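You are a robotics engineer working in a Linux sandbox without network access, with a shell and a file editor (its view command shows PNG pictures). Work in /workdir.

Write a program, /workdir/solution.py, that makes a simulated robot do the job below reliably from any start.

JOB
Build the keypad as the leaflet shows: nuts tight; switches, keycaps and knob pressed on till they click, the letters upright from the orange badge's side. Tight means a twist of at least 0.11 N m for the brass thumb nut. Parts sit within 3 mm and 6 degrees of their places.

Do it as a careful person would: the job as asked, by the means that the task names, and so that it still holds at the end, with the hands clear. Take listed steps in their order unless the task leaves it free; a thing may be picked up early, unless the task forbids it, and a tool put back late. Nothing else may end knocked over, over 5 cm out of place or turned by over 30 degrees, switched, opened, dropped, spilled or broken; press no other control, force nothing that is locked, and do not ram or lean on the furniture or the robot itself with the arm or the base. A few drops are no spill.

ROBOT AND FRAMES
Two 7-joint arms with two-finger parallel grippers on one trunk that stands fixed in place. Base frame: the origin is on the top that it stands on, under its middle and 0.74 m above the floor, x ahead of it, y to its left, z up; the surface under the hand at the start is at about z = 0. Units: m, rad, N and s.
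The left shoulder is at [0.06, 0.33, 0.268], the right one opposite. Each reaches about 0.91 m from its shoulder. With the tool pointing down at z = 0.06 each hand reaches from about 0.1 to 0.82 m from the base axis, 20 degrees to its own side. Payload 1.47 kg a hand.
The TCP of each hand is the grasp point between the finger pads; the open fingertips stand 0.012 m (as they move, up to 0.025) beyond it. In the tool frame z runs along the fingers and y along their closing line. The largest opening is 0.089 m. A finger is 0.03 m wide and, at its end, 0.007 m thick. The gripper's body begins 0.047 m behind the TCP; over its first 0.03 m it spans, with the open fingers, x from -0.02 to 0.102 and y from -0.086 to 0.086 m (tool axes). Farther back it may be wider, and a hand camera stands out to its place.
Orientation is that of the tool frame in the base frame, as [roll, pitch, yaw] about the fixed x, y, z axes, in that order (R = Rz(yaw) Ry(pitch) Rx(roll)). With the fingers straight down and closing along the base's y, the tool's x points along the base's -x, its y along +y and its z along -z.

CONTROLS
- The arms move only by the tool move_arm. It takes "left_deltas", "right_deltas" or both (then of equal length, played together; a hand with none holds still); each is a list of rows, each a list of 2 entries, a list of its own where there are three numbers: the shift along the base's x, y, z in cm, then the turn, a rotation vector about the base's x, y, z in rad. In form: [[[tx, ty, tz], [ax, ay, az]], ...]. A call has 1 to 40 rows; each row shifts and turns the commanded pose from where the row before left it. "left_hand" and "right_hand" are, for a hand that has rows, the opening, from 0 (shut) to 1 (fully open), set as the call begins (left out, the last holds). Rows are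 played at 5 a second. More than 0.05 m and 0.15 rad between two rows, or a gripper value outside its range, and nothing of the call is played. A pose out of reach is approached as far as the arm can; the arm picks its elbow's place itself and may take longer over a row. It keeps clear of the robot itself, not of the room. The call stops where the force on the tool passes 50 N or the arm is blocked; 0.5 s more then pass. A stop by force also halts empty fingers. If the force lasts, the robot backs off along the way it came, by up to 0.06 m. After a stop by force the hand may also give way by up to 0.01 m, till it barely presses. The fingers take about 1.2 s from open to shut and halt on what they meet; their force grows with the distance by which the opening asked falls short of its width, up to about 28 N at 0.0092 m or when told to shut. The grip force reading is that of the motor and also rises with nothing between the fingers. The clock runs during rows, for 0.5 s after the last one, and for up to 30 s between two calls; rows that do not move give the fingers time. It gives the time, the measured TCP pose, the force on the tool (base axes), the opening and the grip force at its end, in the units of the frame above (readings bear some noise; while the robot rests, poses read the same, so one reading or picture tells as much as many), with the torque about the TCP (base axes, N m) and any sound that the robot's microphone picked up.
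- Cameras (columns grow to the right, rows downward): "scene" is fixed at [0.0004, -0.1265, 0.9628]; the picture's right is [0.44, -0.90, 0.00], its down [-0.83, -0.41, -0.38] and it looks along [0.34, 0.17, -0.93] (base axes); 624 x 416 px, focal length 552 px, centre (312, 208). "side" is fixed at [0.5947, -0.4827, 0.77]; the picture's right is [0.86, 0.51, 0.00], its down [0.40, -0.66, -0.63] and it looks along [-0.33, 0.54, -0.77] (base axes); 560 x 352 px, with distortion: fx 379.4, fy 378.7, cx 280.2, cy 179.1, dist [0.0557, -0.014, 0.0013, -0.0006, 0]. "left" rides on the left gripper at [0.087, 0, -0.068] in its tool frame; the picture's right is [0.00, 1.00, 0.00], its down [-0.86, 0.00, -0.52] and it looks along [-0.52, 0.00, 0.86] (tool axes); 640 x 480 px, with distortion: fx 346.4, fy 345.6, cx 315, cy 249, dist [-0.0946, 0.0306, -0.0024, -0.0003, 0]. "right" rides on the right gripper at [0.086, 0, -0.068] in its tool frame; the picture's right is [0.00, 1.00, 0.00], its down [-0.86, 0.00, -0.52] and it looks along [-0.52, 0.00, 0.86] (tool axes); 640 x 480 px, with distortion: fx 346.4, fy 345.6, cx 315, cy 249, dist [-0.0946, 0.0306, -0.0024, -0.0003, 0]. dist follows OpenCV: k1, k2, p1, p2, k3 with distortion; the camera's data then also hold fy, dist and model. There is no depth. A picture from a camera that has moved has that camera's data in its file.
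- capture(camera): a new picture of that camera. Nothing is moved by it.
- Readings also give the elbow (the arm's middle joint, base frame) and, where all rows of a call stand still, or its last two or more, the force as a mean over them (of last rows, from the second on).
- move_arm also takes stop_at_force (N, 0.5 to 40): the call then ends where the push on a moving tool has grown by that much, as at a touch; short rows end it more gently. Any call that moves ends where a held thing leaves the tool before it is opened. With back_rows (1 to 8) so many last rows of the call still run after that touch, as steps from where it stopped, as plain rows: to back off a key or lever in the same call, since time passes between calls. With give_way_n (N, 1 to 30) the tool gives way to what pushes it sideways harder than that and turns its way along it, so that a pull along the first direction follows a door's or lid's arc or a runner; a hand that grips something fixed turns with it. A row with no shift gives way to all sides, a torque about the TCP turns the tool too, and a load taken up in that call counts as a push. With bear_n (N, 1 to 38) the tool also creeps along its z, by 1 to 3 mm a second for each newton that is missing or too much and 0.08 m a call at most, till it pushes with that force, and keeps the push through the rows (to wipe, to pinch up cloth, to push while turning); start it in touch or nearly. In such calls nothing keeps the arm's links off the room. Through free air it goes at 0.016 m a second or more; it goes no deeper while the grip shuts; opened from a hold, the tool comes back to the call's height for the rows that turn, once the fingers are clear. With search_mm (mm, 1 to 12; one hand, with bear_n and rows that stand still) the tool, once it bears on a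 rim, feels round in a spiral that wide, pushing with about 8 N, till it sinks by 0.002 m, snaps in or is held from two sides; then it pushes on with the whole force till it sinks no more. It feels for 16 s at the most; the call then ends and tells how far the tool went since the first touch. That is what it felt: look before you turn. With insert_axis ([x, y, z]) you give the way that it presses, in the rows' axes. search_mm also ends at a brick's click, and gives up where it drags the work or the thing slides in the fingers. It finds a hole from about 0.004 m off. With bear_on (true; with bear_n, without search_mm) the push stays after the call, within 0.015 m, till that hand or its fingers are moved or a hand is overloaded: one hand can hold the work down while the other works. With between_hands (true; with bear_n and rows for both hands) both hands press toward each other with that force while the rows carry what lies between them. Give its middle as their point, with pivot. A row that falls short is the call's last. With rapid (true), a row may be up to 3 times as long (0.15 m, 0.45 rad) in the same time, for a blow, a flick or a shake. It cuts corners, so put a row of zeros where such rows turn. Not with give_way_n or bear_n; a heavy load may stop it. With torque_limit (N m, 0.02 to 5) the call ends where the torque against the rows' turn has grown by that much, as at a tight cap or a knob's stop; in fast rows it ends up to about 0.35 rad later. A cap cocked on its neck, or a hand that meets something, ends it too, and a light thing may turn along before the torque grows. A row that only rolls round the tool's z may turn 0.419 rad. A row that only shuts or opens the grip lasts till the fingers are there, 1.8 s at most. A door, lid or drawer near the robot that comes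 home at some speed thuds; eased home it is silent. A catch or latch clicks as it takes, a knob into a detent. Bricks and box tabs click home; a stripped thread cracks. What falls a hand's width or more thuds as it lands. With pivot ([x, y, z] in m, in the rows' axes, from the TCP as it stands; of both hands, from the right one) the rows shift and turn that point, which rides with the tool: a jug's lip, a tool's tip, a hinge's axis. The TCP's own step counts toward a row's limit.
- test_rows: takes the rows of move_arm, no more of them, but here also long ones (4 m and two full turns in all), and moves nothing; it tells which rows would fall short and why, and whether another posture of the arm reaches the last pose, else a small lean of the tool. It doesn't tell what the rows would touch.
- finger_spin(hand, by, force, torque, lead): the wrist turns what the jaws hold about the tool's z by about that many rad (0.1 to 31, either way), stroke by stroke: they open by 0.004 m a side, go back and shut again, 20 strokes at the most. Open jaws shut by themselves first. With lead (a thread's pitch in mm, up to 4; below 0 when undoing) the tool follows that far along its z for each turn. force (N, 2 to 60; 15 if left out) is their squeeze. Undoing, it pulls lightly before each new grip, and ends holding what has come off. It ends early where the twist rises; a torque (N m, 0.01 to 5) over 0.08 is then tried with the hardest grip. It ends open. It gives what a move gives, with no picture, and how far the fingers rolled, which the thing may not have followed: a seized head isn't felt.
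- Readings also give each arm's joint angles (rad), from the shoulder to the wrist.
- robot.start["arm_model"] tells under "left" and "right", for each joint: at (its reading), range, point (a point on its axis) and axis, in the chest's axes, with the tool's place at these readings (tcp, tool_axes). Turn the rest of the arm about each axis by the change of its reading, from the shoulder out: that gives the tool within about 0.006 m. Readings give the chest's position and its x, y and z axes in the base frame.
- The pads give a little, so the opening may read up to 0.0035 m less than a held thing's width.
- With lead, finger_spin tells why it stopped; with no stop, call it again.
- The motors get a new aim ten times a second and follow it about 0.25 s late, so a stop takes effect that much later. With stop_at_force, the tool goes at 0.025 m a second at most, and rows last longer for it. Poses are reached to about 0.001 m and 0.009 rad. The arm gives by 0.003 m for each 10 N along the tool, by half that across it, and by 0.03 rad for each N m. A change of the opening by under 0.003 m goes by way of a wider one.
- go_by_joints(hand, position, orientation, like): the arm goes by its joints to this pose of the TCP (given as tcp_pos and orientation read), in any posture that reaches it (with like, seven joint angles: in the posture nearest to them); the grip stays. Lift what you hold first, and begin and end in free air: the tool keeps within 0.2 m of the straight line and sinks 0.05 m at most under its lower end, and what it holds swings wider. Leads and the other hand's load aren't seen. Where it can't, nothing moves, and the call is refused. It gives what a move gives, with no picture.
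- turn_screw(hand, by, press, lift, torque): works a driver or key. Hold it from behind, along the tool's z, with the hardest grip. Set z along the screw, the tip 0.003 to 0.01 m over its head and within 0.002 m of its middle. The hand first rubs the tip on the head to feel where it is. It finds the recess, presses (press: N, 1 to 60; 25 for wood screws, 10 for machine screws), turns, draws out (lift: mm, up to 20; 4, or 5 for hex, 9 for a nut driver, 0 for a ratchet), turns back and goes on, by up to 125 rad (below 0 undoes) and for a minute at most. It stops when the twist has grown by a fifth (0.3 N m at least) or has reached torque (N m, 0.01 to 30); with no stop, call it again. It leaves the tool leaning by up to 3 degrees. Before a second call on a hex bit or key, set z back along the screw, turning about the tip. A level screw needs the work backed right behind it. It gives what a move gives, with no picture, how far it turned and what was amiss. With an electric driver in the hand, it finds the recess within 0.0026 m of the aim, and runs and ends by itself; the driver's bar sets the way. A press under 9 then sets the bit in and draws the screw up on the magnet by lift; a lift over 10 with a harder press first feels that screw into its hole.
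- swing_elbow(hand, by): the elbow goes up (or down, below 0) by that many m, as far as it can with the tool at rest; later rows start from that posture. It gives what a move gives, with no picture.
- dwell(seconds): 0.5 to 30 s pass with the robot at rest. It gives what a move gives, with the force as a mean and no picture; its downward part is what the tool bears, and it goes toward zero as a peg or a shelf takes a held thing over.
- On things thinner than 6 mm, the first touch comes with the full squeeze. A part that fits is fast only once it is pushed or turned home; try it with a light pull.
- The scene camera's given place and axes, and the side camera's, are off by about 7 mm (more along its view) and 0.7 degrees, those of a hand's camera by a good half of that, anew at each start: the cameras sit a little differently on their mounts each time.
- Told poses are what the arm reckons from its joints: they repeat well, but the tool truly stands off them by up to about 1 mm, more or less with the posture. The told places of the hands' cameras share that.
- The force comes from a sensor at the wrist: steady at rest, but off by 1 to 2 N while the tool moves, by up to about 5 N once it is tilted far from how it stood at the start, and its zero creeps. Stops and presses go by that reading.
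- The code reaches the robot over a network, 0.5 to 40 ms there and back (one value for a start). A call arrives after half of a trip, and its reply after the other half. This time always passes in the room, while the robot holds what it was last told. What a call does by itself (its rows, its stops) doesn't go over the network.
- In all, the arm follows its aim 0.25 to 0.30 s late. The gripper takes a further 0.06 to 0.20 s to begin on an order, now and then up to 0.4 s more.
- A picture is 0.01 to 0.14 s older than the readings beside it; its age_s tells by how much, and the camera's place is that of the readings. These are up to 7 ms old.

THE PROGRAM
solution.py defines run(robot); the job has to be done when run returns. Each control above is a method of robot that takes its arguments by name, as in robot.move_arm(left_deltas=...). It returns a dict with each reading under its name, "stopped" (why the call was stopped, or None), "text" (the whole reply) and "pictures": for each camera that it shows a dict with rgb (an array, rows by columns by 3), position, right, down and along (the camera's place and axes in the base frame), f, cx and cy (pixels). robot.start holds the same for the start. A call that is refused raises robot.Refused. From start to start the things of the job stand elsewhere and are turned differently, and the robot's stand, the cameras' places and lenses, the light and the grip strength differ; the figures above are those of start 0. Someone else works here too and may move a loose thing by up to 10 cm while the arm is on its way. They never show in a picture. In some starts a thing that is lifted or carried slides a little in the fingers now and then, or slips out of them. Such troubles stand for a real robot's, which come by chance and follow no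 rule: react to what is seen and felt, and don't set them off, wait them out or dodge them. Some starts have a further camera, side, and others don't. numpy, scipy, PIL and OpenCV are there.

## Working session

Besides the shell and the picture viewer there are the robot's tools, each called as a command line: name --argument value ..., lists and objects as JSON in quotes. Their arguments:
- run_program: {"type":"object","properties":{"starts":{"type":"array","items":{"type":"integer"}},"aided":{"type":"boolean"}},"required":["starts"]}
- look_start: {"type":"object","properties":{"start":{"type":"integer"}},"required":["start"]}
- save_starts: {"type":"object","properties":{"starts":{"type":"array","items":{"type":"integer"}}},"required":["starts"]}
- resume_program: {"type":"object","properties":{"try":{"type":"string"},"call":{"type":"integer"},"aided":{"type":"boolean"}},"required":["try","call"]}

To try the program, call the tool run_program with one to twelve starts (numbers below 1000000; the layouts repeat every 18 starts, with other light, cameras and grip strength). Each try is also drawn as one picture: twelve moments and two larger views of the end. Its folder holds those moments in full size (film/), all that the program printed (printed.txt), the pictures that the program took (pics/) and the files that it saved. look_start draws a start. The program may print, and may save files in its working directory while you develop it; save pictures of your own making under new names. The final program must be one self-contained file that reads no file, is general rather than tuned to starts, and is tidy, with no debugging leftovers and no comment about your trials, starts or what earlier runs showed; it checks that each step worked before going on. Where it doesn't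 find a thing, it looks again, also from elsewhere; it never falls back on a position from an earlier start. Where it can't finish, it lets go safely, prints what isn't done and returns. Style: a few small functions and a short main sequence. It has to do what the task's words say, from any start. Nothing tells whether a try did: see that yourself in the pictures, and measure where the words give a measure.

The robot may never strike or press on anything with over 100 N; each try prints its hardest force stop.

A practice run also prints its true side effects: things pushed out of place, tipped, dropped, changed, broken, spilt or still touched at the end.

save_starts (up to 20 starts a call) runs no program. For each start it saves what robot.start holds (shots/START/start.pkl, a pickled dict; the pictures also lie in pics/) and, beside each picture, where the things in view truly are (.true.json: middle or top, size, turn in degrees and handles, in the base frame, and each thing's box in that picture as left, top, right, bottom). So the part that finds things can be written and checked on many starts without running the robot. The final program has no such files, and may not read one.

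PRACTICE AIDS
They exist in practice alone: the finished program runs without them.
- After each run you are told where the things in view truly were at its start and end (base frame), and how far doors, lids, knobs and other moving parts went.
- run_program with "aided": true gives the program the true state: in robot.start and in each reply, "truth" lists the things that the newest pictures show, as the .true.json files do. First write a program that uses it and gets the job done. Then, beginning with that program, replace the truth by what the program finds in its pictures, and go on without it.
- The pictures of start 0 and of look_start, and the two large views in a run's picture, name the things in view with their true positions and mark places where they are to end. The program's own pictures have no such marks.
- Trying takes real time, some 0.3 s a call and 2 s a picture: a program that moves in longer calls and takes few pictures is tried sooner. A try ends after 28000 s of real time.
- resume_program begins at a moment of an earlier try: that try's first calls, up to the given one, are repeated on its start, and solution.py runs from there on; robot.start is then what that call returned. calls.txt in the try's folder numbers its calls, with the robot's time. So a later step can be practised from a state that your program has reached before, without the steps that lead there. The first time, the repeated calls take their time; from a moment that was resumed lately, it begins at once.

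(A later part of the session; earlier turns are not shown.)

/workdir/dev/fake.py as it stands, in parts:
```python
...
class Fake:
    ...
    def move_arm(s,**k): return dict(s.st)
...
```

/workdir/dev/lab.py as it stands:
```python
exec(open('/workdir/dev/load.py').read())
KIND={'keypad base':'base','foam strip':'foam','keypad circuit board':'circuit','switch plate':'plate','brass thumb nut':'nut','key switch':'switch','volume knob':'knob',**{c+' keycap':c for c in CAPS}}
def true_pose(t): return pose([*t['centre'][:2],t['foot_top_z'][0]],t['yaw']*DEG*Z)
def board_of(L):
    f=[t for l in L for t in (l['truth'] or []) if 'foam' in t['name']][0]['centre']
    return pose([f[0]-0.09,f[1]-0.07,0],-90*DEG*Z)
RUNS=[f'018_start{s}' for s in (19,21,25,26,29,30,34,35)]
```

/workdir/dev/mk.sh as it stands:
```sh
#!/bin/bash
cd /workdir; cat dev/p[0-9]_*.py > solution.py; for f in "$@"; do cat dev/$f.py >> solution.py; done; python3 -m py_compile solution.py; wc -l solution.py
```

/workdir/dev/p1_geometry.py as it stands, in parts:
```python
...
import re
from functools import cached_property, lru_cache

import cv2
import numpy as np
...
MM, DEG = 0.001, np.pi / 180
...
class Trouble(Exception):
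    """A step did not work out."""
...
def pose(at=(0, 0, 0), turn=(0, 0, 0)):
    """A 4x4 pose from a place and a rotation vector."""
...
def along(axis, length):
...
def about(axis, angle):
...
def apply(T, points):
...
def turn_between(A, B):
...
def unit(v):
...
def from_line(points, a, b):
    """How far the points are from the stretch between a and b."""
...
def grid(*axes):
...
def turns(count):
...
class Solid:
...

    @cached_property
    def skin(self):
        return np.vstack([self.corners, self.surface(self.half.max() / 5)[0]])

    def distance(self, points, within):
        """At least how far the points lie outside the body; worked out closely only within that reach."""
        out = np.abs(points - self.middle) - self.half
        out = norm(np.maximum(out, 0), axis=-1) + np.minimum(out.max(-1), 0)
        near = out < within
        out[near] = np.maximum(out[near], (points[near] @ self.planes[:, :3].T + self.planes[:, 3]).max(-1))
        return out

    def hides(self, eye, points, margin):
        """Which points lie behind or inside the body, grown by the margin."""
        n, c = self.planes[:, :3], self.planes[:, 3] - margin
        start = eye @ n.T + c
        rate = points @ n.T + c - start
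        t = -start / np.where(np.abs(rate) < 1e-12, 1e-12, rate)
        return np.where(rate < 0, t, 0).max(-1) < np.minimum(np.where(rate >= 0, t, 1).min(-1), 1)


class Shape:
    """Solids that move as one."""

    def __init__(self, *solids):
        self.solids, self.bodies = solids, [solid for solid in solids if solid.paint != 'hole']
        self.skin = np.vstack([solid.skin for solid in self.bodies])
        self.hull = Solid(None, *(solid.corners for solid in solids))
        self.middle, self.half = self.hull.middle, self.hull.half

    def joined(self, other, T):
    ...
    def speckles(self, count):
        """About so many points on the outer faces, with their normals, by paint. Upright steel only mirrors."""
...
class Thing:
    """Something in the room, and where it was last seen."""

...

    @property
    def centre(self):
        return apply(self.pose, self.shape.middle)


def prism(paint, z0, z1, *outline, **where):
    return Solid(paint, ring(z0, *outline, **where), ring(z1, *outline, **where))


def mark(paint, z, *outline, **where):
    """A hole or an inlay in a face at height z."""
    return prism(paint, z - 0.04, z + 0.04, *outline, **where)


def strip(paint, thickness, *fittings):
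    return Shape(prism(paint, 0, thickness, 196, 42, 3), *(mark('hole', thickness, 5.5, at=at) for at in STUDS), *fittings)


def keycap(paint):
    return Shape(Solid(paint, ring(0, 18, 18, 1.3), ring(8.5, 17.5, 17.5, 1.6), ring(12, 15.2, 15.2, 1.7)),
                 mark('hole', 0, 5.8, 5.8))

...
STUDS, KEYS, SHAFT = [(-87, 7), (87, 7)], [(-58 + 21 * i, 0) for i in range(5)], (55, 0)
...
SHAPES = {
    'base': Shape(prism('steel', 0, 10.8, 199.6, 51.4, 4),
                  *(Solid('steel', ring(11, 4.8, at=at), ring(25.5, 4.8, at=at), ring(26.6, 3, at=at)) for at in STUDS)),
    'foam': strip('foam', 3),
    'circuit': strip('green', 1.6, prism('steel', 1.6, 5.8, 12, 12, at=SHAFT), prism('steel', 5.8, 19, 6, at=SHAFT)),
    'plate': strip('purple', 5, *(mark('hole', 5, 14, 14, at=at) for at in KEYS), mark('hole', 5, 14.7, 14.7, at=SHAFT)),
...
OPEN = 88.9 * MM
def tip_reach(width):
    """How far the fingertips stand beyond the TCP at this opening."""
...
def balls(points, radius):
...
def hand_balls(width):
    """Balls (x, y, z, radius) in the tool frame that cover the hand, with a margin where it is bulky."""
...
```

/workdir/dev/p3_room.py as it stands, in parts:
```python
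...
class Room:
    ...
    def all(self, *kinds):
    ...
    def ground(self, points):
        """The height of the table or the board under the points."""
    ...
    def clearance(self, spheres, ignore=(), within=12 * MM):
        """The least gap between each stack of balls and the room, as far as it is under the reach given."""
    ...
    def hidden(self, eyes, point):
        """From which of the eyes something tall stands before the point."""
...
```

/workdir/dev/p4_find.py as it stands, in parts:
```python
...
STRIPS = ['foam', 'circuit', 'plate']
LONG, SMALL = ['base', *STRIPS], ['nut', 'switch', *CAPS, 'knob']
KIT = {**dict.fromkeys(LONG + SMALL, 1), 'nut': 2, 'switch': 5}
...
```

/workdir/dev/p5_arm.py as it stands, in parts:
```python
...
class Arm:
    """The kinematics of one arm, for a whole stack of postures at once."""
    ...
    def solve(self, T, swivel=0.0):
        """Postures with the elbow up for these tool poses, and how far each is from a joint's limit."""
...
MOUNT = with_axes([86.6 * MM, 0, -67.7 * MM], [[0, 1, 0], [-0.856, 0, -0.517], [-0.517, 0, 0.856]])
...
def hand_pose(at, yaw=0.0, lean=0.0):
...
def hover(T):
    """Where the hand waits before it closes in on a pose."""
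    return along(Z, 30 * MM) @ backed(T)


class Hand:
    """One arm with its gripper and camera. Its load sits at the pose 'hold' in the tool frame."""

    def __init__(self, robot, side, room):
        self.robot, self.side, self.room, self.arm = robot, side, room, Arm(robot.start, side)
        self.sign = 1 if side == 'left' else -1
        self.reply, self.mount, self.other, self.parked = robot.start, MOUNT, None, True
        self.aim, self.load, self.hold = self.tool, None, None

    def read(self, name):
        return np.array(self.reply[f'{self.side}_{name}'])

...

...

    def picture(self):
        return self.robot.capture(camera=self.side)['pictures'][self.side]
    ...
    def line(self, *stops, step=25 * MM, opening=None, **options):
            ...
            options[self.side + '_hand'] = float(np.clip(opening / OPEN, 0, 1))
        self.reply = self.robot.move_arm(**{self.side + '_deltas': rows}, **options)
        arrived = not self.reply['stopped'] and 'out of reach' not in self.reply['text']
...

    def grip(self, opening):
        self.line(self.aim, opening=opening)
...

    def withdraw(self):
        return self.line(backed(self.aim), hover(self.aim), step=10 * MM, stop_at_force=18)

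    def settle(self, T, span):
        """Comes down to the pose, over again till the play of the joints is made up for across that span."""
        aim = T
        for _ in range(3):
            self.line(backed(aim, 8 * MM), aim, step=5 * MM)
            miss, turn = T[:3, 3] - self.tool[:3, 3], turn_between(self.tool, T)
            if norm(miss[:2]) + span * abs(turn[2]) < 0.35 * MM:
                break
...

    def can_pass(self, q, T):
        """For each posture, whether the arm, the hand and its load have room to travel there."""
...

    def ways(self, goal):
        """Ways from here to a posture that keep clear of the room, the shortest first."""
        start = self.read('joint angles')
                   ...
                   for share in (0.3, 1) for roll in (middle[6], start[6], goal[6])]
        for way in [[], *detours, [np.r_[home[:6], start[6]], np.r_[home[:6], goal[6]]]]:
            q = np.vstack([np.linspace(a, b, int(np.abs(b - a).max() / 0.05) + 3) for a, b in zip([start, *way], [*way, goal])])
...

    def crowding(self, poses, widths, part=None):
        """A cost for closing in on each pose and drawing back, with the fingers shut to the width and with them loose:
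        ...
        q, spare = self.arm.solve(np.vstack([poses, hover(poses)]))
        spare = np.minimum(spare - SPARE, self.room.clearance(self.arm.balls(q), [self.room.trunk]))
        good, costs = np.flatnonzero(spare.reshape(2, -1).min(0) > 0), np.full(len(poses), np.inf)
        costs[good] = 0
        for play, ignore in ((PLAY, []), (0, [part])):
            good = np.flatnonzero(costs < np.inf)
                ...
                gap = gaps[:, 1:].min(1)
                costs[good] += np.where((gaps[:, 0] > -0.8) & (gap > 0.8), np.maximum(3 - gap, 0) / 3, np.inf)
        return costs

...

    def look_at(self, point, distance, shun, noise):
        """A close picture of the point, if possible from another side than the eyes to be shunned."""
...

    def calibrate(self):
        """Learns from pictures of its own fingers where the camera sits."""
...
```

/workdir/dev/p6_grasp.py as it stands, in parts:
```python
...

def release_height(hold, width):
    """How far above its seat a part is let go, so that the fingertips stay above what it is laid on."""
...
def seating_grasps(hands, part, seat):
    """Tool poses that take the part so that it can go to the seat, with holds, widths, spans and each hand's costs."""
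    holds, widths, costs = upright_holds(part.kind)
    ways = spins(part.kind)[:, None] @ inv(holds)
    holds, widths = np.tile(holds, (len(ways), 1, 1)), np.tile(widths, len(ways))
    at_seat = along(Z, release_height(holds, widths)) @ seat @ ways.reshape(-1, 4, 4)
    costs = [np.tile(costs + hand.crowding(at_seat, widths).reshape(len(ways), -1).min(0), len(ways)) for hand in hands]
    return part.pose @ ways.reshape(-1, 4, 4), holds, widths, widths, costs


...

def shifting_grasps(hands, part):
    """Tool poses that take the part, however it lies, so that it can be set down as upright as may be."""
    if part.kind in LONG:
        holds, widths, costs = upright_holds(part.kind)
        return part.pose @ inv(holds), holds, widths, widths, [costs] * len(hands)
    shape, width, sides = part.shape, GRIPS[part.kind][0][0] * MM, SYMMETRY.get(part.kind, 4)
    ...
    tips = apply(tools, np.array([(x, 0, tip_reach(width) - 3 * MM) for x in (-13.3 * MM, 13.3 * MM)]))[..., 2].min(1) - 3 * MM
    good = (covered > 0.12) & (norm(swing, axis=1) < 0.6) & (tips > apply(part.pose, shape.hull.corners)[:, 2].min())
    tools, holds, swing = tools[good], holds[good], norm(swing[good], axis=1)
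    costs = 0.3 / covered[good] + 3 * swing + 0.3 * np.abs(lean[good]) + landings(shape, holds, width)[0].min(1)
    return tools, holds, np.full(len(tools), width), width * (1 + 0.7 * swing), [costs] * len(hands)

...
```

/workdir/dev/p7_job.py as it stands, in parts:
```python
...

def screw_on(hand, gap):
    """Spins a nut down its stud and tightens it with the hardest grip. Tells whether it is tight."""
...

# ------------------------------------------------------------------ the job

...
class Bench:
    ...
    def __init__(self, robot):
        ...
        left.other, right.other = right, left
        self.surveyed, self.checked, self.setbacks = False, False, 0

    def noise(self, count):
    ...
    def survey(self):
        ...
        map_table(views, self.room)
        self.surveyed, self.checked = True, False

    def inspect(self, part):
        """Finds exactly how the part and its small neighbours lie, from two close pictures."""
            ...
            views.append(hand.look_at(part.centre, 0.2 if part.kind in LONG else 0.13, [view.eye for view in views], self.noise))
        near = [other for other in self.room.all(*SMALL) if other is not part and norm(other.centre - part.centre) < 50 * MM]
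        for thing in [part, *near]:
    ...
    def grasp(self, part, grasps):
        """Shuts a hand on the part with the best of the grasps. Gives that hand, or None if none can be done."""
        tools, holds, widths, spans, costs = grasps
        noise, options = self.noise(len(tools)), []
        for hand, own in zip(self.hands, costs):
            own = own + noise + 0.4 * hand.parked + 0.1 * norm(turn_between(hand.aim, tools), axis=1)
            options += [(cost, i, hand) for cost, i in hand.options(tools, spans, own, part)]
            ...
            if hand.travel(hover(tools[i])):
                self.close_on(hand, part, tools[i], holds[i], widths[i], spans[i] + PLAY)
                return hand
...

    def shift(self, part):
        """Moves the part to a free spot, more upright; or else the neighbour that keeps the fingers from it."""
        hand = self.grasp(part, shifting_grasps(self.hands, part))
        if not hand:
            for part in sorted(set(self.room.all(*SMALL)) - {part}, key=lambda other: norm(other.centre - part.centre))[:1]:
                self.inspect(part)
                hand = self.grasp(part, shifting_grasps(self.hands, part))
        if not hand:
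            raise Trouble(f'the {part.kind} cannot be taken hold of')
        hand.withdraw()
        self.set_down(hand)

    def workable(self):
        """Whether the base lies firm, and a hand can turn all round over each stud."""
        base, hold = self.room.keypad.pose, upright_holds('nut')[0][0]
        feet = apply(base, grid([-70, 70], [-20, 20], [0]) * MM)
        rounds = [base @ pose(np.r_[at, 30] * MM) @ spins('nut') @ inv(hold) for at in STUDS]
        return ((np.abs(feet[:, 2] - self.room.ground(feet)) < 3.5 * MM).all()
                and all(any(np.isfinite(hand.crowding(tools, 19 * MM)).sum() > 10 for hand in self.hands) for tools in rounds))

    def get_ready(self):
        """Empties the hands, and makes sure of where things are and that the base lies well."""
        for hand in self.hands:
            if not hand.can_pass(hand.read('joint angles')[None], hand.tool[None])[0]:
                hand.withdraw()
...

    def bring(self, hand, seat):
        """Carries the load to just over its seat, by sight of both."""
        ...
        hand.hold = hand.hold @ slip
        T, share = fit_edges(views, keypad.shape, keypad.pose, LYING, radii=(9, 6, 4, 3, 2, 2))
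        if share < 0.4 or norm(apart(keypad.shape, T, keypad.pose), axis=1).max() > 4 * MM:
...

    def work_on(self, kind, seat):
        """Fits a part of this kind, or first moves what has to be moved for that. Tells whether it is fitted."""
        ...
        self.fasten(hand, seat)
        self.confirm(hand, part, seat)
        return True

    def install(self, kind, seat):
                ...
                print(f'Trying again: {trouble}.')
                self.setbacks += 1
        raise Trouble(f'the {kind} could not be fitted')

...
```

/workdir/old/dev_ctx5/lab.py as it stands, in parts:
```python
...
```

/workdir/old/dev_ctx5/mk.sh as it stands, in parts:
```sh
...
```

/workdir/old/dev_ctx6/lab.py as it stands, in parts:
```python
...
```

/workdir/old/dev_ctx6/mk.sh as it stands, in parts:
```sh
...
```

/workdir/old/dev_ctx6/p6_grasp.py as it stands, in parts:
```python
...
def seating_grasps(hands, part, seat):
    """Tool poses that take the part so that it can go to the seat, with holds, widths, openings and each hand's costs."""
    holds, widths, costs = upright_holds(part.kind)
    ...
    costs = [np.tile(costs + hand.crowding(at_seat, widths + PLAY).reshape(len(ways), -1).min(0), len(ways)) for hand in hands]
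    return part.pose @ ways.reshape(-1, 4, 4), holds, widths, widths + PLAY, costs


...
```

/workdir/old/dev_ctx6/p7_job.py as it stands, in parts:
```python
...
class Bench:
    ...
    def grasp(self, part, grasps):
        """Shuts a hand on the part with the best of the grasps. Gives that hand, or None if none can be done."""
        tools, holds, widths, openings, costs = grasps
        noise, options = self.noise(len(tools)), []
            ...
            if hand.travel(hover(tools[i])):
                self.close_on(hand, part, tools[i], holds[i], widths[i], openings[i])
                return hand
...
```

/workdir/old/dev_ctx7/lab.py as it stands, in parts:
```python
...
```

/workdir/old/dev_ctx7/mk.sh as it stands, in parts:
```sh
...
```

```bash
cd /workdir && python3 - <<'EOF'
def sub(path, old, new):
    s = open(path).read(); assert s.count(old) == 1, (path, s.count(old), old); open(path, 'w').write(s.replace(old, new))
def cut(path, start, end, new):
    s = open(path).read(); i = s.index(start); j = s.index(end, i) if end else len(s); open(path, 'w').write(s[:i] + new + s[j:])
a = 'dev/p5_arm.py'
sub(a, "return along(Z, 30 * MM) @ backed(T)", "return along(Z, 22 * MM) @ backed(T, 28 * MM)")
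cut(a, "class Hand:", "    def read(self", '''class Hand:
    """One arm with its gripper and camera. Its load sits at the pose 'hold' in the tool frame."""

    def __init__(self, robot, side, room):
        self.robot, self.side, self.room, self.arm = robot, side, room, Arm(robot.start, side)
        self.sign = 1 if side == 'left' else -1
        self.rests = hand_pose([0.27, 0.4 * self.sign, 0.46], turns(8))
        self.reply, self.mount, self.other, self.parked = robot.start, MOUNT, None, True
        self.aim, self.load, self.hold, self.clicked = self.tool, None, None, False

''')
cut(a, "    @property\n    def clicked", "    def picture", '''    @property
    def stopped(self):
        return self.reply['stopped'] or ''

    def call(self, control, goal=None, **arguments):
        """Works one of the robot's controls, and heeds what is heard and whether the load is lost.
        Tells whether the hand got to its goal."""
        self.reply = control(**arguments)
        arrived = goal is not None and not self.stopped and 'out of reach' not in self.reply['text']
        self.aim = goal if arrived else self.tool
        for sound in re.findall('snap|click|pop', ' '.join(re.findall('heard.*', self.reply['text']))):
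            self.clicked = sound != 'pop'
        if self.load and ('left the tool' in self.stopped or self.width < GRIPS[self.load.kind][-1][0] * MM - 6 * MM):
            lost, self.load, self.room.surveyed = self.load, None, False
            if lost.kind in LONG:
                lost.pose = self.tool @ self.hold
                self.room.things.append(lost)
            raise Trouble(f'the {lost.kind} has slipped out of the fingers')
        return arrived

''')
cut(a, "        self.reply = self.robot.move_arm(", "    def grip(", '''        return self.call(self.robot.move_arm, None if 'search_mm' in options else stops[-1], **{self.side + '_deltas': rows}, **options)

''')
cut(a, "    def withdraw(", "    def settle(", '''    def withdraw(self):
        """Draws back. A load that turns out to be stuck is left where it was."""
        start = self.aim
        self.line(backed(start), hover(start), step=10 * MM, stop_at_force=18 if self.load and self.load.kind == 'base' else 7)
        if self.load and self.stopped:
            self.line(start, step=3 * MM, stop_at_force=15)
            self.release()
            raise Trouble('the part is stuck')

''')
cut(a, "    def can_pass(", "    def ways(", '''    @cached_property
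    def barred(self):
        """Stretches along the columns and the parked other arm, and how far the robot keeps this hand from each."""
        tool, joints, _ = self.other.arm.place(self.other.arm.solve(self.other.rests[:1])[0])
        shoulder, elbow, wrist = joints[0, [0, 3, 5]]
        return [*((top * [1, 1, 0.175], top, 78 * MM) for top in (self.arm.points[0], shoulder)),
                (shoulder, elbow, 143 * MM), (elbow, wrist, 110 * MM), (wrist, tool[0, :3, 3], 110 * MM)]

    def keeps_off(self, T, own):
        """For each pose, whether these balls of the hand stay as far from the robot itself as the robot insists."""
        points = apply(T, own[..., :3])
        return np.all([from_line(points, a, b) > reach + 0.7 * own[..., 3] for a, b, reach in self.barred], (0, -1))

    def strain(self, T):
        """A cost for reaching far, where the arm is less exact."""
        return 3 * np.maximum(norm((T[:, :3, 3] - self.arm.points[0])[:, :2], axis=1) - 0.45, 0)

    def arm_room(self, q):
        return self.room.clearance(self.arm.balls(q), self.room.all('columns'))

    def can_pass(self, q, T, wary=True):
        """For each posture, whether the arm, the hand and its load have room to travel there."""
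        own = bare = hand_balls(round(self.width, 3))
        if self.load:
            own = np.vstack([own, balls(apply(self.hold, self.load.shape.skin), 0)])
        points = apply(T, own[:, :3])
        hand = self.room.clearance(balls(points, np.maximum(own[:, 3], 10 * MM)))
        return (hand > 0) & (self.arm_room(q) > 0) & (points[..., 2].min(-1) > HEADROOM) & (not wary or self.keeps_off(T, bare))

''')
cut(a, "        for way in [[], *detours", "    def crowding(", '''        for wary, way in product((True, False), [[], *detours, [np.r_[home[:6], start[6]], np.r_[home[:6], goal[6]]]]):
            q = np.vstack([np.linspace(a, b, int(np.abs(b - a).max() / 0.05) + 3) for a, b in zip([start, *way], [*way, goal])])
            q = q[np.minimum(np.abs(q - start).max(1), np.abs(q - goal).max(1)) > 0.05]
            if not len(q) or self.can_pass(q, self.arm.place(q)[0], wary).all():
                return [*way, goal]
        return []

    def travel(self, T):
        """Goes through free air to the pose. Tells whether a way was found."""
        if not self.other.parked:
            self.other.park()
        way = self.way_to(self.arm.solve(T[None])[0][0])
        for posture in way:
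            stop = T if posture is way[-1] else self.arm.place(posture[None])[0][0]
            try:
                self.parked = False
                self.call(self.robot.go_by_joints, stop, hand=self.side, position=stop[:3, 3].tolist(), like=posture.tolist(),
                          orientation=Rotation.from_matrix(stop[:3, :3]).as_euler('xyz').tolist())
            except self.robot.Refused:
                return False
            if self.stopped:
                raise Trouble(f'the {self.side} arm was stopped: {self.stopped}')
        return bool(way)

    def choices(self, poses, costs):
        """A few of the cheapest poses at which the hand can stand, as (cost, index)."""
        q, spare = self.arm.solve(poses)
        costs = costs + self.strain(poses) + 0.1 * norm(q - self.read('joint angles'), axis=1)
        good = np.argsort(costs)
        good = good[spare[good] > SPARE]
        return [(costs[i], i) for i in good[self.can_pass(q[good], poses[good])][:10]]

    def go(self, poses, costs=0.0):
        """Travels to the best of the poses that can be reached."""
        if not any(self.travel(poses[i]) for _, i in self.choices(poses, costs)):
            raise Trouble(f'the {self.side} arm finds no way to where it is needed')

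    def park(self):
        self.go(self.rests)
        self.parked = True

''')
sub(a, '''    def ways(self, goal):
        """Ways from here to a posture that keep clear of the room, the shortest first."""''', '''    def way_to(self, goal):
        """The postures on the shortest way from here to the goal that keeps clear of the room; none if there is none."""''')
cut(a, "        spare = np.minimum(spare - SPARE", "        for play, ignore", '''        reached = np.minimum(spare - SPARE, self.arm_room(q)).reshape(2, -1).min(0) > 0
        costs = np.where(reached, self.strain(poses), np.inf)
''')
sub(a, "                costs[good] += np.where((gaps[:, 0] > -0.8) & (gap > 0.8), np.maximum(3 - gap, 0) / 3, np.inf)\n",
 "                free = (gaps[:, 0] > -0.8) & (gap > 0.8) & (not play or self.keeps_off(path, own).all(1))\n                costs[good] += np.where(free, np.maximum(3 - gap, 0) / 3, np.inf)\n")
cut(a, "    def look_at(", "    def calibrate(", "")
sub('dev/p1_geometry.py', "from functools import cached_property, lru_cache\n", "from functools import cached_property, lru_cache\nfrom itertools import product\n")

g = 'dev/p6_grasp.py'
sub(g, '''def release_height(''', '''def leaning_holds(kind):
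    """The listed grasps, also with the hand leaning on a corner of its fingertips."""
    holds, widths, costs = upright_holds(kind)
    lean = np.array([0, -15, 15, -25, 25, 35])[:, None] * DEG
    tips = along(Z, tip_reach(widths) - 3 * MM)
    holds = along(X, -13.3 * MM * np.sign(lean)) @ tips @ about(Y, -lean) @ inv(tips) @ holds
    return holds.reshape(-1, 4, 4), np.tile(widths, len(lean)), (costs + 3 * np.abs(lean)).ravel()


def release_height(''')
sub(g, """        holds, widths, costs = upright_holds(part.kind)
        return part.pose @ inv(holds)""", """        holds, widths, costs = leaning_holds(part.kind)
        return part.pose @ inv(holds)""")
sub(g, "(covered > 0.12)", "(covered > 0.06)")

j = 'dev/p7_job.py'
cut(j, "def screw_on(", "# ------------------------------------------------------------------ the job", '''def tighten(hand):
    """Turns the nut on with the hardest grip. Tells whether it stands up to the twist."""
    zero, twists = hand.read('ft_torque')[2], [0]
    hand.grip(0)
    while len(twists) < 7 and max(twists) < 0.16:
        hand.line(hand.aim @ about(Z, 0.1))
        twists.append(hand.read('ft_torque')[2] - zero)
    return max(twists) > 0.125


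def screw_on(hand, gap):
    """Spins a nut down its stud and tightens it. Tells whether it is tight."""
    hand.advance(gap() + 1 * MM, force=4)
    if gap() > 8 * MM:
        return False
    for _ in range(6):
        hand.call(hand.robot.finger_spin, hand=hand.side, by=25, force=15, torque=0.15, lead=0.8)
        if 'twist' in hand.stopped and tighten(hand) and gap() < 3 * MM:
            return True
    hand.release()
    raise Trouble('the nut did not come tight')


def press_on(hand, gap):
    """Presses a switch, a keycap or the knob on. Tells whether it clicked."""
    hand.clicked = False
    hand.advance(gap() + 4 * MM, force=7)
    if not hand.clicked:
        hand.line(*[hand.aim] * 3, bear_n=12, search_mm=3)
    hand.advance(8 * MM, force=15, step=0.5 * MM)
    return hand.clicked


''')
sub(j, "        self.surveyed, self.checked, self.setbacks = False, False, 0\n", "        self.checked, self.setbacks = False, 0\n")
sub(j, "        self.surveyed, self.checked = True, False\n", "        self.room.surveyed, self.checked = True, False\n")
cut(j, "    def inspect(self", "        near = [other", '''    def look_at(self, point, distance, shun):
        """A close picture of the point, if possible from another side than the eyes to be shunned."""
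        yaw, lean, ray, extra = grid(turns(12), np.array([0, -20, 20, 35]) * DEG, np.array([28, 42]) * DEG, [0, 0.015, 0.04, 0.1]).T
        sight = np.c_[-np.sin(ray), 0 * ray, np.cos(ray)] * (distance + extra)[:, None]
        poses = hand_pose(point, yaw, lean) @ pose(-sight - MOUNT[:3, 3])
        eyes = apply(poses, MOUNT[:3, 3])
        rays = unit(eyes - point)
        costs = 12 * extra + np.abs(lean) + 3 * np.abs(np.arccos(rays[:, 2]) - 28 * DEG) + 9 * self.room.hidden(eyes, point)
        costs += self.noise(len(poses)) + sum(4 * np.maximum(0.8 - norm(rays - unit(eye - point), axis=1), 0) for eye in shun)
        options = [(cost, i, hand) for hand in self.hands for cost, i in hand.choices(poses, costs + 0.4 * hand.parked)]
        for _, i, hand in sorted(options, key=lambda option: option[0]):
            if hand.travel(poses[i]):
                return hand.look()
        raise Trouble('no hand finds a way to look there')

    def inspect(self, part):
        """Finds exactly how the part and its small neighbours lie, from two close pictures."""
        views = []
        for _ in range(2):
            views.append(self.look_at(part.centre, 0.2 if part.kind in LONG else 0.13, [view.eye for view in views]))
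''')
s = open(j).read().replace("self.surveyed", "self.room.surveyed"); open(j, 'w').write(s)
sub(j, """        noise, options = self.noise(len(tools)), []
        for hand, own in zip(self.hands, costs):
            own = own + noise + 0.4""", """        shared, options = self.noise(len(tools)) + 3 * self.room.hidden(apply(hover(tools), MOUNT[:3, 3]), part.centre), []
        for hand, own in zip(self.hands, costs):
            own = own + shared + 0.4""")
cut(j, "    def shift(self", "    def get_ready(", '''    def shift(self, part):
        """Moves the part to a free spot, more upright; or else a neighbour that keeps the fingers from it."""
        hand = self.grasp(part, shifting_grasps(self.hands, part))
        gaps = {other: part.shape.hull.distance(apply(inv(part.pose), [other.centre]), 1)[0]
                for other in self.room.all(*KIT) if other is not part and other.kind != 'base'}
        for other in sorted(gaps, key=lambda other: gaps[other] + 0.02 * self.noise(1)[0]):
            if not hand and gaps[other] < 45 * MM:
                self.inspect(other)
                hand = self.grasp(other, shifting_grasps(self.hands, other))
        if not hand:
            raise Trouble(f'the {part.kind} cannot be taken hold of')
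        hand.withdraw()
        self.set_down(hand)

    def workable(self):
        """Whether the base lies firm, and a hand can turn all round over each stud."""
        base, hold = self.room.keypad.pose, upright_holds('nut')[0][0]
        feet = apply(base, grid([-70, 70], [-20, 20], [0]) * MM)
        height = 45 if 'switch' in self.room.fitted else 30
        rounds = [base @ pose(np.r_[at, height] * MM) @ spins('nut') @ inv(hold) for at in STUDS]
        return ((np.abs(feet[:, 2] - self.room.ground(feet)) < 3.5 * MM).all()
                and all(any(np.isfinite(hand.crowding(tools, 19 * MM)).sum() > 10 for hand in self.hands) for tools in rounds))

''')
sub(j, "hand.can_pass(hand.read('joint angles')[None], hand.tool[None])[0]", "hand.can_pass(hand.read('joint angles')[None], hand.tool[None], wary=False)[0]")
sub(j, '''    def bring(self''', '''    def sight_keypad(self, views):
        """Corrects the keypad's pose, which may have crept a little, from pictures that show a stretch of it."""
        keypad = self.room.keypad
        fits = [(*fit_edges(views, keypad.shape, keypad.pose @ along(X, shift), LYING, radii=(9, 6, 4, 3, 2, 2)), shift)
                for shift in np.array([0, -4, 4]) * MM]
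        T, share, _ = max(fits, key=lambda fit: fit[1] - 5 * abs(fit[2]))
        if share < 0.4 or norm(apart(keypad.shape, T, keypad.pose), axis=1).max() > 6 * MM:
            raise Trouble('the base no longer lies as it did')
        keypad.pose = T

    def bring(self''')
cut(j, "        T, share = fit_edges(views, keypad.shape, keypad.pose, LYING", "    def work_on(", '''        self.sight_keypad(views)
        hand.line(hover(keypad.pose @ seat @ inv(hand.hold)))
        hand.settle(keypad.pose @ seat @ along(Z, (18 if part.kind in STRIPS else 10) * MM) @ inv(hand.hold), part.shape.half[0])

    def fasten(self, hand, seat):
        """Brings the load to its seat, makes it fast there and lets go."""
        part, keypad = hand.load, self.room.keypad

        def place():
            return (inv(keypad.pose @ seat) @ hand.tool @ hand.hold)[:3, 3]
        method = lay_on if part.kind in STRIPS else screw_on if part.kind == 'nut' else press_on
        for attempt in range(3):
            if attempt or part.kind in STRIPS or norm(place()[:2]) > (5 if part.kind == 'nut' else 2) * MM:
                hand.withdraw()
                self.bring(hand, seat)
            if method(hand, lambda: place()[2]):
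                hand.release()
                if method is press_on and not hand.clicked:
                    raise Trouble(f'the {part.kind} came loose again')
                return
        raise Trouble(f'the {part.kind} does not go into its place')

    def confirm(self, hand, strip, seat):
        """Looks whether the strip lies in its place."""
        keypad = self.room.keypad
        place = keypad.pose @ seat
        hand.grip(OPEN)
        strip.pose, share = fit_edges([hand.look()], strip.shape, place, [0.5 * MM, 0.5 * MM, 2 * MM, 0.02, 0.03, 0.03], [keypad])
        if share < 0.4 or norm(apart(strip.shape, strip.pose, place), axis=1).max() > 2 * MM:
            self.inspect(keypad)
            self.inspect(strip)
            if norm(apart(strip.shape, strip.pose, keypad.pose @ seat), axis=1).max() > 2.5 * MM:
                raise Trouble(f'the {strip.kind} does not sit in its place')

''')
sub(j, """        self.confirm(hand, part, seat)
        return True
""", """        if kind in STRIPS:
            self.confirm(hand, part, seat)
        keypad.shape = keypad.shape.joined(part.shape, seat)
        self.room.things.remove(part)
        self.room.fitted.append(kind)
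        self.checked = kind != 'nut'
        return True
""")
sub(j, "                self.setbacks += 1\n", "                self.setbacks, self.checked = self.setbacks + 1, False\n")
EOF
cat > tmp/x6.py <<'EOF'
# offline: which parts of each layout have a feasible grasp, from the truth
import sys; sys.path.insert(0,'/workdir/dev'); sys.path.insert(0,'/workdir/tmp')
exec(open('/workdir/dev/lab.py').read())
from truth import truth
class R: pass
for s in map(int,sys.argv[1:]):
    r=R(); r.start=pickle.load(open(f'/workdir/shots/{s}/start.pkl','rb')); b=Bench(r); T=truth(s)
    f=[t for t in T if 'foam' in t['name']][0]['centre']
    b.room.things.append(Thing('board',pose([f[0]-0.09,f[1]-0.07,0],-90*DEG*Z)))
    for t in T:
        if t['name'] in KIND: b.room.things.append(Thing(KIND[t['name']],true_pose(t)))
    for p in b.room.all(*KIT):
        rr=min(norm((p.centre-h.arm.points[0])[:2]) for h in b.hands); rs=norm(p.centre[:2])
        if rr<0.19 or rs<0.1 or p.kind=='circuit' and p.centre[2]<0.024:
            t0=time.time(); out=[]
            for G in ([] if p.kind=='base' else [seating_grasps(b.hands,p,pose([.3,0,.06],-90*DEG*Z))])+[shifting_grasps(b.hands,p)]:
                tools,holds,widths,spans,costs=G
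                hid=3*b.room.hidden(apply(hover(tools),MOUNT[:3,3]),p.centre)
                for h,c in zip(b.hands,costs):
                    o=h.options(tools,spans,c+hid,p)
                    out.append(f'{h.side[0]}:'+(f'{o[0][0]:.1f}/l{np.degrees(np.arcsin(tools[o[0][1]][2,0])):.0f}/n{len(o)}' if o else '-'))
            print(s,p.kind,(p.centre[:2]*1e3).round(),f'r{rr*1e3:.0f} s{rs*1e3:.0f}',*out,f'{time.time()-t0:.1f}s')
EOF
python3 tmp/x6.py 1 2 3 5 8 10 12 14 16 17
```

```text
1 nut [147. 194.] r162 s243 l:- r:- l:0.5/l15/n8 r:0.6/l-5/n8 0.3s
1 switch [180. 274.] r133 s328 l:- r:- l:0.9/l-25/n7 r:1.4/l-25/n7 0.4s
1 switch [151. 352.] r94 s383 l:- r:- l:1.1/l-35/n4 r:5.7/l55/n1 1.8s
1 yellow [ 132. -190.] r157 s231 l:- r:- l:1.0/l-15/n8 r:0.7/l-15/n6 0.2s
2 circuit [ 347. -110.] r361 s364 l:0.8/l-0/n6 r:0.5/l-0/n6 l:0.8/l-0/n8 r:0.5/l-0/n8 0.3s
2 switch [205. 358.] r148 s413 l:- r:- l:0.9/l-25/n8 r:1.7/l-25/n8 0.3s
2 switch [ 166. -243.] r137 s294 l:- r:- l:1.3/l-25/n8 r:0.9/l-25/n8 0.3s
2 switch [169. 220.] r155 s277 l:- r:- l:0.6/l-15/n8 r:0.9/l-15/n8 0.3s
2 blue [122. 195.] r149 s230 l:- r:- l:0.8/l15/n8 r:1.0/l-15/n8 0.3s
3 nut [ 78. -22.] r309 s81 l:- r:- l:0.7/l-35/n6 r:0.7/l-35/n6 1.1s
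3 switch [ 217. -306.] r159 s375 l:- r:- l:1.2/l-15/n8 r:0.6/l-15/n8 0.3s
3 green [ 208. -261.] r163 s334 l:- r:- l:1.1/l-5/n7 r:0.7/l-15/n8 0.2s
3 white [ 143. -201.] r153 s247 l:- r:- l:1.0/l-15/n6 r:0.8/l-15/n8 0.2s
5 base [ 100. -155.] r180 s184 l:0.3/l-0/n8 r:0.8/l-15/n8 0.1s
5 circuit [ 291. -338.] r231 s446 l:1.4/l-0/n2 r:0.5/l0/n3 l:1.4/l-0/n8 r:0.5/l0/n8 0.2s
5 nut [ 88. -24.] r307 s91 l:- r:- l:0.6/l-25/n8 r:0.6/l-25/n8 1.1s
5 red [ 149. -451.] r150 s475 l:- r:- l:3.0/l-35/n8 r:0.8/l-15/n7 0.4s
8 switch [  51. -161.] r169 s169 l:- r:- l:0.6/l-5/n8 r:0.6/l-15/n8 0.3s
8 switch [135. 164.] r182 s212 l:- r:1.3/l-0/n4 l:0.9/l-25/n6 r:0.8/l5/n8 0.3s
8 green [ 161. -244.] r133 s292 l:- r:- l:1.5/l-25/n8 r:1.1/l-25/n6 0.3s
8 yellow [  74. -200.] r131 s213 l:- r:- l:1.3/l-25/n8 r:1.1/l-25/n8 0.5s
10 circuit [ 234. -373.] r179 s440 l:- r:- l:2.7/l-25/n4 r:1.8/l-25/n7 0.2s
10 switch [ 213. -218.] r190 s305 l:0.4/l-0/n8 r:- l:0.9/l-5/n8 r:0.6/l-15/n8 0.2s
10 switch [ 90. -21.] r310 s92 l:- r:- l:0.9/l-25/n8 r:0.9/l-25/n8 0.6s
12 circuit [ 317. -300.] r259 s436 l:1.2/l-0/n3 r:- l:1.2/l-0/n8 r:1.3/l-15/n6 0.2s
12 nut [72.  9.] r321 s73 l:- r:- l:1.0/l55/n6 r:1.0/l55/n6 1.4s
12 switch [ 99. 214.] r122 s236 l:- r:- l:0.9/l-25/n8 r:1.3/l-25/n8 0.7s
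12 switch [ 126. -163.] r180 s206 l:- r:- l:1.1/l5/n8 r:1.3/l15/n8 0.4s
12 blue [  70. -257.] r74 s266 l:- r:- l:- r:- 2.6s
14 nut [162. 260.] r124 s306 l:- r:- l:0.6/l-25/n8 r:1.2/l-35/n8 0.8s
14 nut [ 54. 172.] r158 s180 l:- r:- l:0.5/l15/n6 r:0.5/l-5/n8 0.4s
14 switch [173. 195.] r176 s261 l:- r:- l:0.6/l-15/n8 r:0.8/l-5/n8 0.2s
14 blue [ 179. -215.] r166 s280 l:- r:- l:1.0/l-5/n8 r:0.7/l-15/n8 0.2s
16 nut [220. 283.] r167 s358 l:- r:- l:0.5/l15/n8 r:0.9/l5/n8 0.5s
16 switch [ 122. -155.] r186 s197 l:0.1/l-0/n8 r:- l:0.6/l-5/n8 r:0.6/l-15/n8 0.3s
16 switch [ 178. -326.] r118 s371 l:- r:- l:1.8/l-35/n7 r:1.2/l35/n8 0.7s
16 red [ 140. -236.] r123 s274 l:- r:- l:1.5/l-25/n8 r:1.1/l-25/n8 0.4s
17 circuit [ 344. -134.] r345 s369 l:1.2/l-0/n2 r:0.8/l-0/n2 l:1.2/l-0/n8 r:0.8/l-0/n8 0.3s
17 nut [156. 357.] r100 s390 l:- r:- l:0.7/l-35/n8 r:1.7/l-35/n7 0.9s
17 switch [ 169. -260.] r130 s310 l:- r:- l:1.5/l-35/n7 r:0.9/l-25/n8 0.4s
```

```bash
cd /workdir && cat > tmp/x7.py <<'EOF'
import sys; sys.path.insert(0,'/workdir/dev'); sys.path.insert(0,'/workdir/tmp')
exec(open('/workdir/dev/lab.py').read())
class R: pass
r=R(); r.start=pickle.load(open(f'/workdir/shots/12/start.pkl','rb')); b=Bench(r)
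cap=pose([.070,-.257,0],-113*DEG*Z); col=np.array([.06,-.33,0])
for h in b.hands:
  for yawd in (-113,-98,-128,67,82,52):
    for lean in (-15,-20,-25,-30,-35,-40,15,25,35,45,55):
        if (lean<0)!=(yawd<0): continue
        best=None
        for d in np.arange(0,40,1)*MM:
            u=np.array([np.cos((yawd%180)*DEG),np.sin((yawd%180)*DEG),0])
            T=hand_pose(cap[:3,3]+u*d,yawd*DEG,lean*DEG)
            own=hand_balls(0.025); T[2,3]-=apply(T,own[own[:,3]==0,:3])[:,2].min()-0.0003
            q,sp=h.arm.solve(np.array([T,hover(T)]))
            path=np.concatenate([backed(T[None],np.array([0,4,10,20])*MM),hover(T[None])])
            if sp.min()>SPARE and h.keeps_off(path,own).all() and b.room.clearance(balls(apply(path[1:],own[:,:3]),own[:,3])).min()>0:
                H=inv(T)@cap; sh=SHAPES['blue']; ch=np.vstack(list(sh.speckles(3000).values()))[:,:3]; ch=apply(H,ch[ch[:,1]>sh.half[1]-0.7*MM])
                cov=np.mean((np.abs(ch[:,0])<14*MM)&(ch[:,2]<tip_reach(.018)-MM))
                best=(round(norm((T[:3,3]-col)[:2])*1e3),round(T[2,3]*1e3),round(cov,2),(apply(H,sh.middle)*1e3).round().tolist(),sp.round(2).tolist()); break
        if best: print(h.side,yawd,lean,best)
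EOF
python3 tmp/x7.py
```

```text
left -113 -30 (108, 28, np.float64(0.0), [-19.0, 0.0, 37.0], [1.02, 0.92])
left -113 -35 (101, 28, np.float64(0.0), [-10.0, 0.0, 34.0], [1.06, 0.95])
left -113 -40 (103, 28, np.float64(0.0), [-9.0, 0.0, 36.0], [1.05, 0.94])
left -98 -35 (98, 28, np.float64(0.0), [-7.0, 0.0, 32.0], [0.19, 0.99])
left -98 -40 (100, 28, np.float64(0.0), [-6.0, 0.0, 33.0], [0.05, 0.15])
left -128 -35 (104, 28, np.float64(0.0), [-15.0, -0.0, 38.0], [1.06, 0.99])
left -128 -40 (105, 28, np.float64(0.0), [-13.0, 0.0, 39.0], [1.06, 0.97])
left 67 55 (105, 26, np.float64(0.0), [2.0, 0.0, 38.0], [0.31, 0.39])
left 82 55 (102, 26, np.float64(0.0), [-1.0, 0.0, 35.0], [0.71, 0.65])
left 52 55 (108, 26, np.float64(0.0), [5.0, -0.0, 43.0], [0.46, 0.54])
right -113 -25 (106, 28, np.float64(0.0), [-21.0, 0.0, 34.0], [0.03, 0.11])
right -113 -30 (100, 28, np.float64(0.0), [-12.0, 0.0, 33.0], [0.08, 0.16])
right -113 -35 (101, 28, np.float64(0.0), [-10.0, 0.0, 34.0], [0.15, 0.23])
right -113 -40 (103, 28, np.float64(0.0), [-9.0, 0.0, 36.0], [0.23, 0.3])
right -98 -25 (106, 28, np.float64(0.0), [-20.0, 0.0, 34.0], [0.03, 0.11])
right -98 -30 (97, 28, np.float64(0.0), [-9.0, 0.0, 31.0], [0.07, 0.15])
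right -98 -35 (98, 28, np.float64(0.0), [-7.0, 0.0, 32.0], [0.15, 0.22])
right -98 -40 (100, 28, np.float64(0.0), [-6.0, 0.0, 33.0], [0.22, 0.3])
right -128 -25 (108, 28, np.float64(0.0), [-25.0, 0.0, 36.0], [0.03, 0.1])
right -128 -30 (103, 28, np.float64(0.0), [-17.0, -0.0, 35.0], [0.08, 0.16])
right -128 -35 (104, 28, np.float64(0.0), [-15.0, -0.0, 38.0], [0.16, 0.23])
right -128 -40 (105, 28, np.float64(0.0), [-13.0, 0.0, 39.0], [0.23, 0.3])
```

```bash
cd /workdir && cat > dev/edit.py <<'EOF'
def sub(path, old, new):
    s = open(path).read(); assert s.count(old) == 1, (path, s.count(old), old); open(path, 'w').write(s.replace(old, new))
def cut(path, start, end, new):
    s = open(path).read(); assert s.count(start) == 1, (start, s.count(start)); i = s.index(start); j = s.index(end, i) if end else len(s); open(path, 'w').write(s[:i] + new + s[j:])
p1, p2, p3, p4, p5, p6, p7 = ['/workdir/dev/' + n + '.py' for n in 'p1_geometry p2_view p3_room p4_find p5_arm p6_grasp p7_job'.split()]
EOF
python3 - <<'EOF'
exec(open('/workdir/dev/edit.py').read())
cut(p5, "    def crowding(", "    def calibrate(", '''    def crowding(self, poses, shut, loose, part=None):
        """A cost for closing in on each pose and drawing back, with the fingers at both of these openings:
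        low where there is room, endless where there is none."""
        q, spare = self.arm.solve(np.vstack([poses, hover(poses)]))
        reached = np.minimum(spare - SPARE, self.arm_room(q)).reshape(2, -1).min(0) > 0
        costs = np.where(reached, self.strain(poses), np.inf)
        for widths, ignore in ((loose, []), (shut, [part])):
            good = np.flatnonzero(costs < np.inf)
            if len(good):
                own = np.array([hand_balls(width) for width in np.broadcast_to(widths, costs.shape)[good].round(3)])[:, None]
                path = np.concatenate([backed(poses[good, None], np.array([0, 4, 10, 20]) * MM), hover(poses[good, None])], 1)
                gaps = self.room.clearance(balls(apply(path, own[..., :3]), own[..., 3]), ignore, within=5 * MM) / MM
                gap = gaps[:, 1:].min(1)
                free = (gaps[:, 0] > -0.8) & (gap > 0.8) & (widths is shut or self.keeps_off(path, own).all(1))
                costs[good] += np.where(free, np.maximum(3 - gap, 0) / 3, np.inf)
        return costs

    def options(self, poses, shut, loose, costs, part=None):
        """A few of the cheapest poses on which the hand can close in, as (cost, index)."""
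        shut, loose, costs = np.broadcast_arrays(shut, loose, costs + 0.1 * norm(turn_between(self.aim, poses), axis=1))
        order, found = np.argsort(costs)[:np.isfinite(costs).sum()][:4000], []
        for batch in np.split(order, range(100, len(order), 100)):
            if len(batch) and not (len(found) > 5 and costs[batch[0]] > min(found)[0] - 0.2):
                total = costs[batch] + self.crowding(poses[batch], shut[batch], loose[batch], part)
                found += [option for option in zip(total, batch) if option[0] < np.inf]
        return sorted(found)[:8]

    def approach(self, poses, costs):
        """Carries the load to just short of the best of the poses, and gives its index."""
        for _, i in self.options(poses, self.width, self.width + PLAY, costs):
            if self.travel(hover(poses[i])):
                return i
        raise Trouble(f'the {self.side} hand finds no room where it is needed')

''')
sub(p6, "with holds, widths, spans and each hand's costs", "with holds, widths, openings and each hand's costs")
sub(p6, "hand.crowding(at_seat, widths)", "hand.crowding(at_seat, widths, widths + PLAY)")
sub(p6, "holds, widths, widths, costs\n", "holds, widths, widths + PLAY, costs\n")
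sub(p6, "def shifting_grasps(hands, part):", "def shifting_grasps(hands, part, wide):")
sub(p6, '''so that it can be set down as upright as may be."""''', '''so that it can be set down as upright as may be.
    Wide open fingers need more room, but may go nearer to the robot's columns."""''')
sub(p6, "holds, widths, widths, [costs] * len(hands)", "holds, widths, np.maximum(widths + PLAY, wide * OPEN), [costs] * len(hands)")
sub(p6, "np.full(len(tools), width), width * (1 + 0.7 * swing), [costs]", "np.full(len(tools), width), np.maximum(width * (1 + 0.7 * swing) + PLAY, wide * OPEN), [costs]")
sub(p7, "tools, holds, widths, spans, costs = grasps", "tools, holds, widths, openings, costs = grasps")
cut(p7, "            own = own + shared + 0.4", "        for _, i, hand in sorted(options, key=lambda option: option[0]):\n            if hand.travel(hover", '''            options += [(cost, i, hand) for cost, i in hand.options(tools, widths, openings, own + shared + 0.4 * hand.parked, part)]
''')
sub(p7, "spans[i] + PLAY)", "openings[i])")
cut(p7, "    def shift(self", "        if not hand:\n            raise Trouble(f'the {part.kind} cannot", '''    def seize(self, part):
        """Takes hold of the part in any way. Gives the hand, or None."""
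        return self.grasp(part, shifting_grasps(self.hands, part, False)) or self.grasp(part, shifting_grasps(self.hands, part, True))

    def shift(self, part):
        """Moves the part to a free spot, more upright; or else a neighbour that keeps the fingers from it."""
        hand = self.seize(part)
        gaps = {other: part.shape.hull.distance(apply(inv(part.pose), [other.centre]), 1)[0]
                for other in self.room.all(*KIT) if other is not part and other.kind != 'base'}
        for other in sorted(gaps, key=lambda other: gaps[other] + 0.02 * self.noise(1)[0]):
            if not hand and gaps[other] < 45 * MM:
                self.inspect(other)
                hand = self.seize(other)
''')
sub(p7, "hand.crowding(tools, 19 * MM)", "hand.crowding(tools, 19 * MM, 26 * MM)")
EOF
sed -i 's/\[shifting_grasps(b.hands,p)\]/[shifting_grasps(b.hands,p,0),shifting_grasps(b.hands,p,1)]/; s/h.options(tools,spans,c+hid,p)/h.options(tools,widths,spans,c+hid,p)/' tmp/x6.py; python3 tmp/x6.py 1 12
cat > dev/hard.py <<'EOF'


def _run(robot):
    b = Bench(robot); b.stand_clear(); b.survey()
    def hard(p):
        rr = min(norm((p.centre - h.arm.points[0])[:2]) for h in b.hands)
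        return min(rr - 0.02, norm(p.centre[:2]) + 0.04) if p.kind in SMALL else rr - 0.05
    for kind, c in [(p.kind, p.centre) for p in sorted(b.room.all(*KIT), key=hard) if hard(p) < 0.15][:4]:
        print('== STEP', kind, (c * 1e3).round(), 'call', robot.n); b.setbacks = 0
        for _ in range(4):
            try:
                b.checked = True
                if not b.room.surveyed: b.survey(); b.checked = True
                b.get_ready()
                part = min(b.room.all(kind), key=lambda p: norm(p.centre - c))
                b.inspect(part); b.shift(part); b.get_ready(); b.inspect(part); break
            except Trouble as t:
                print(f'Trying again: {t}.'); b.setbacks += 1
    b.stand_clear()
EOF
dev/mk.sh spy hard
```

```text
1 nut [147. 194.] r162 s243 l:- r:- l:0.6/l15/n7 r:0.8/l-5/n6 l:0.6/l15/n7 r:0.8/l-5/n6 0.6s
1 switch [180. 274.] r133 s328 l:- r:- l:1.2/l-25/n8 r:1.7/l-25/n7 l:1.2/l-25/n6 r:1.7/l-25/n8 0.9s
1 switch [151. 352.] r94 s383 l:- r:- l:1.4/l-35/n4 r:5.8/l55/n1 l:1.4/l-35/n7 r:3.9/l55/n4 3.5s
1 yellow [ 132. -190.] r157 s231 l:- r:- l:1.1/l-15/n6 r:0.8/l15/n8 l:1.2/l-15/n8 r:0.8/l15/n8 0.5s
12 circuit [ 317. -300.] r259 s436 l:1.5/l-0/n3 r:- l:1.5/l-0/n8 r:1.6/l-15/n6 l:1.5/l-0/n8 r:1.6/l-15/n6 0.3s
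12 nut [72.  9.] r321 s73 l:- r:- l:1.1/l55/n8 r:1.1/l55/n8 l:1.1/l55/n8 r:1.1/l55/n8 3.0s
12 switch [ 99. 214.] r122 s236 l:- r:- l:1.1/l-25/n8 r:1.5/l-25/n7 l:1.1/l-25/n7 r:1.5/l-25/n8 1.1s
12 switch [ 126. -163.] r180 s206 l:- r:- l:1.1/l5/n7 r:1.3/l15/n8 l:1.1/l5/n7 r:1.3/l15/n8 0.7s
12 blue [  70. -257.] r74 s266 l:- r:- l:- r:- l:- r:2.4/l-35/n3 5.6s
1541 solution.py
```

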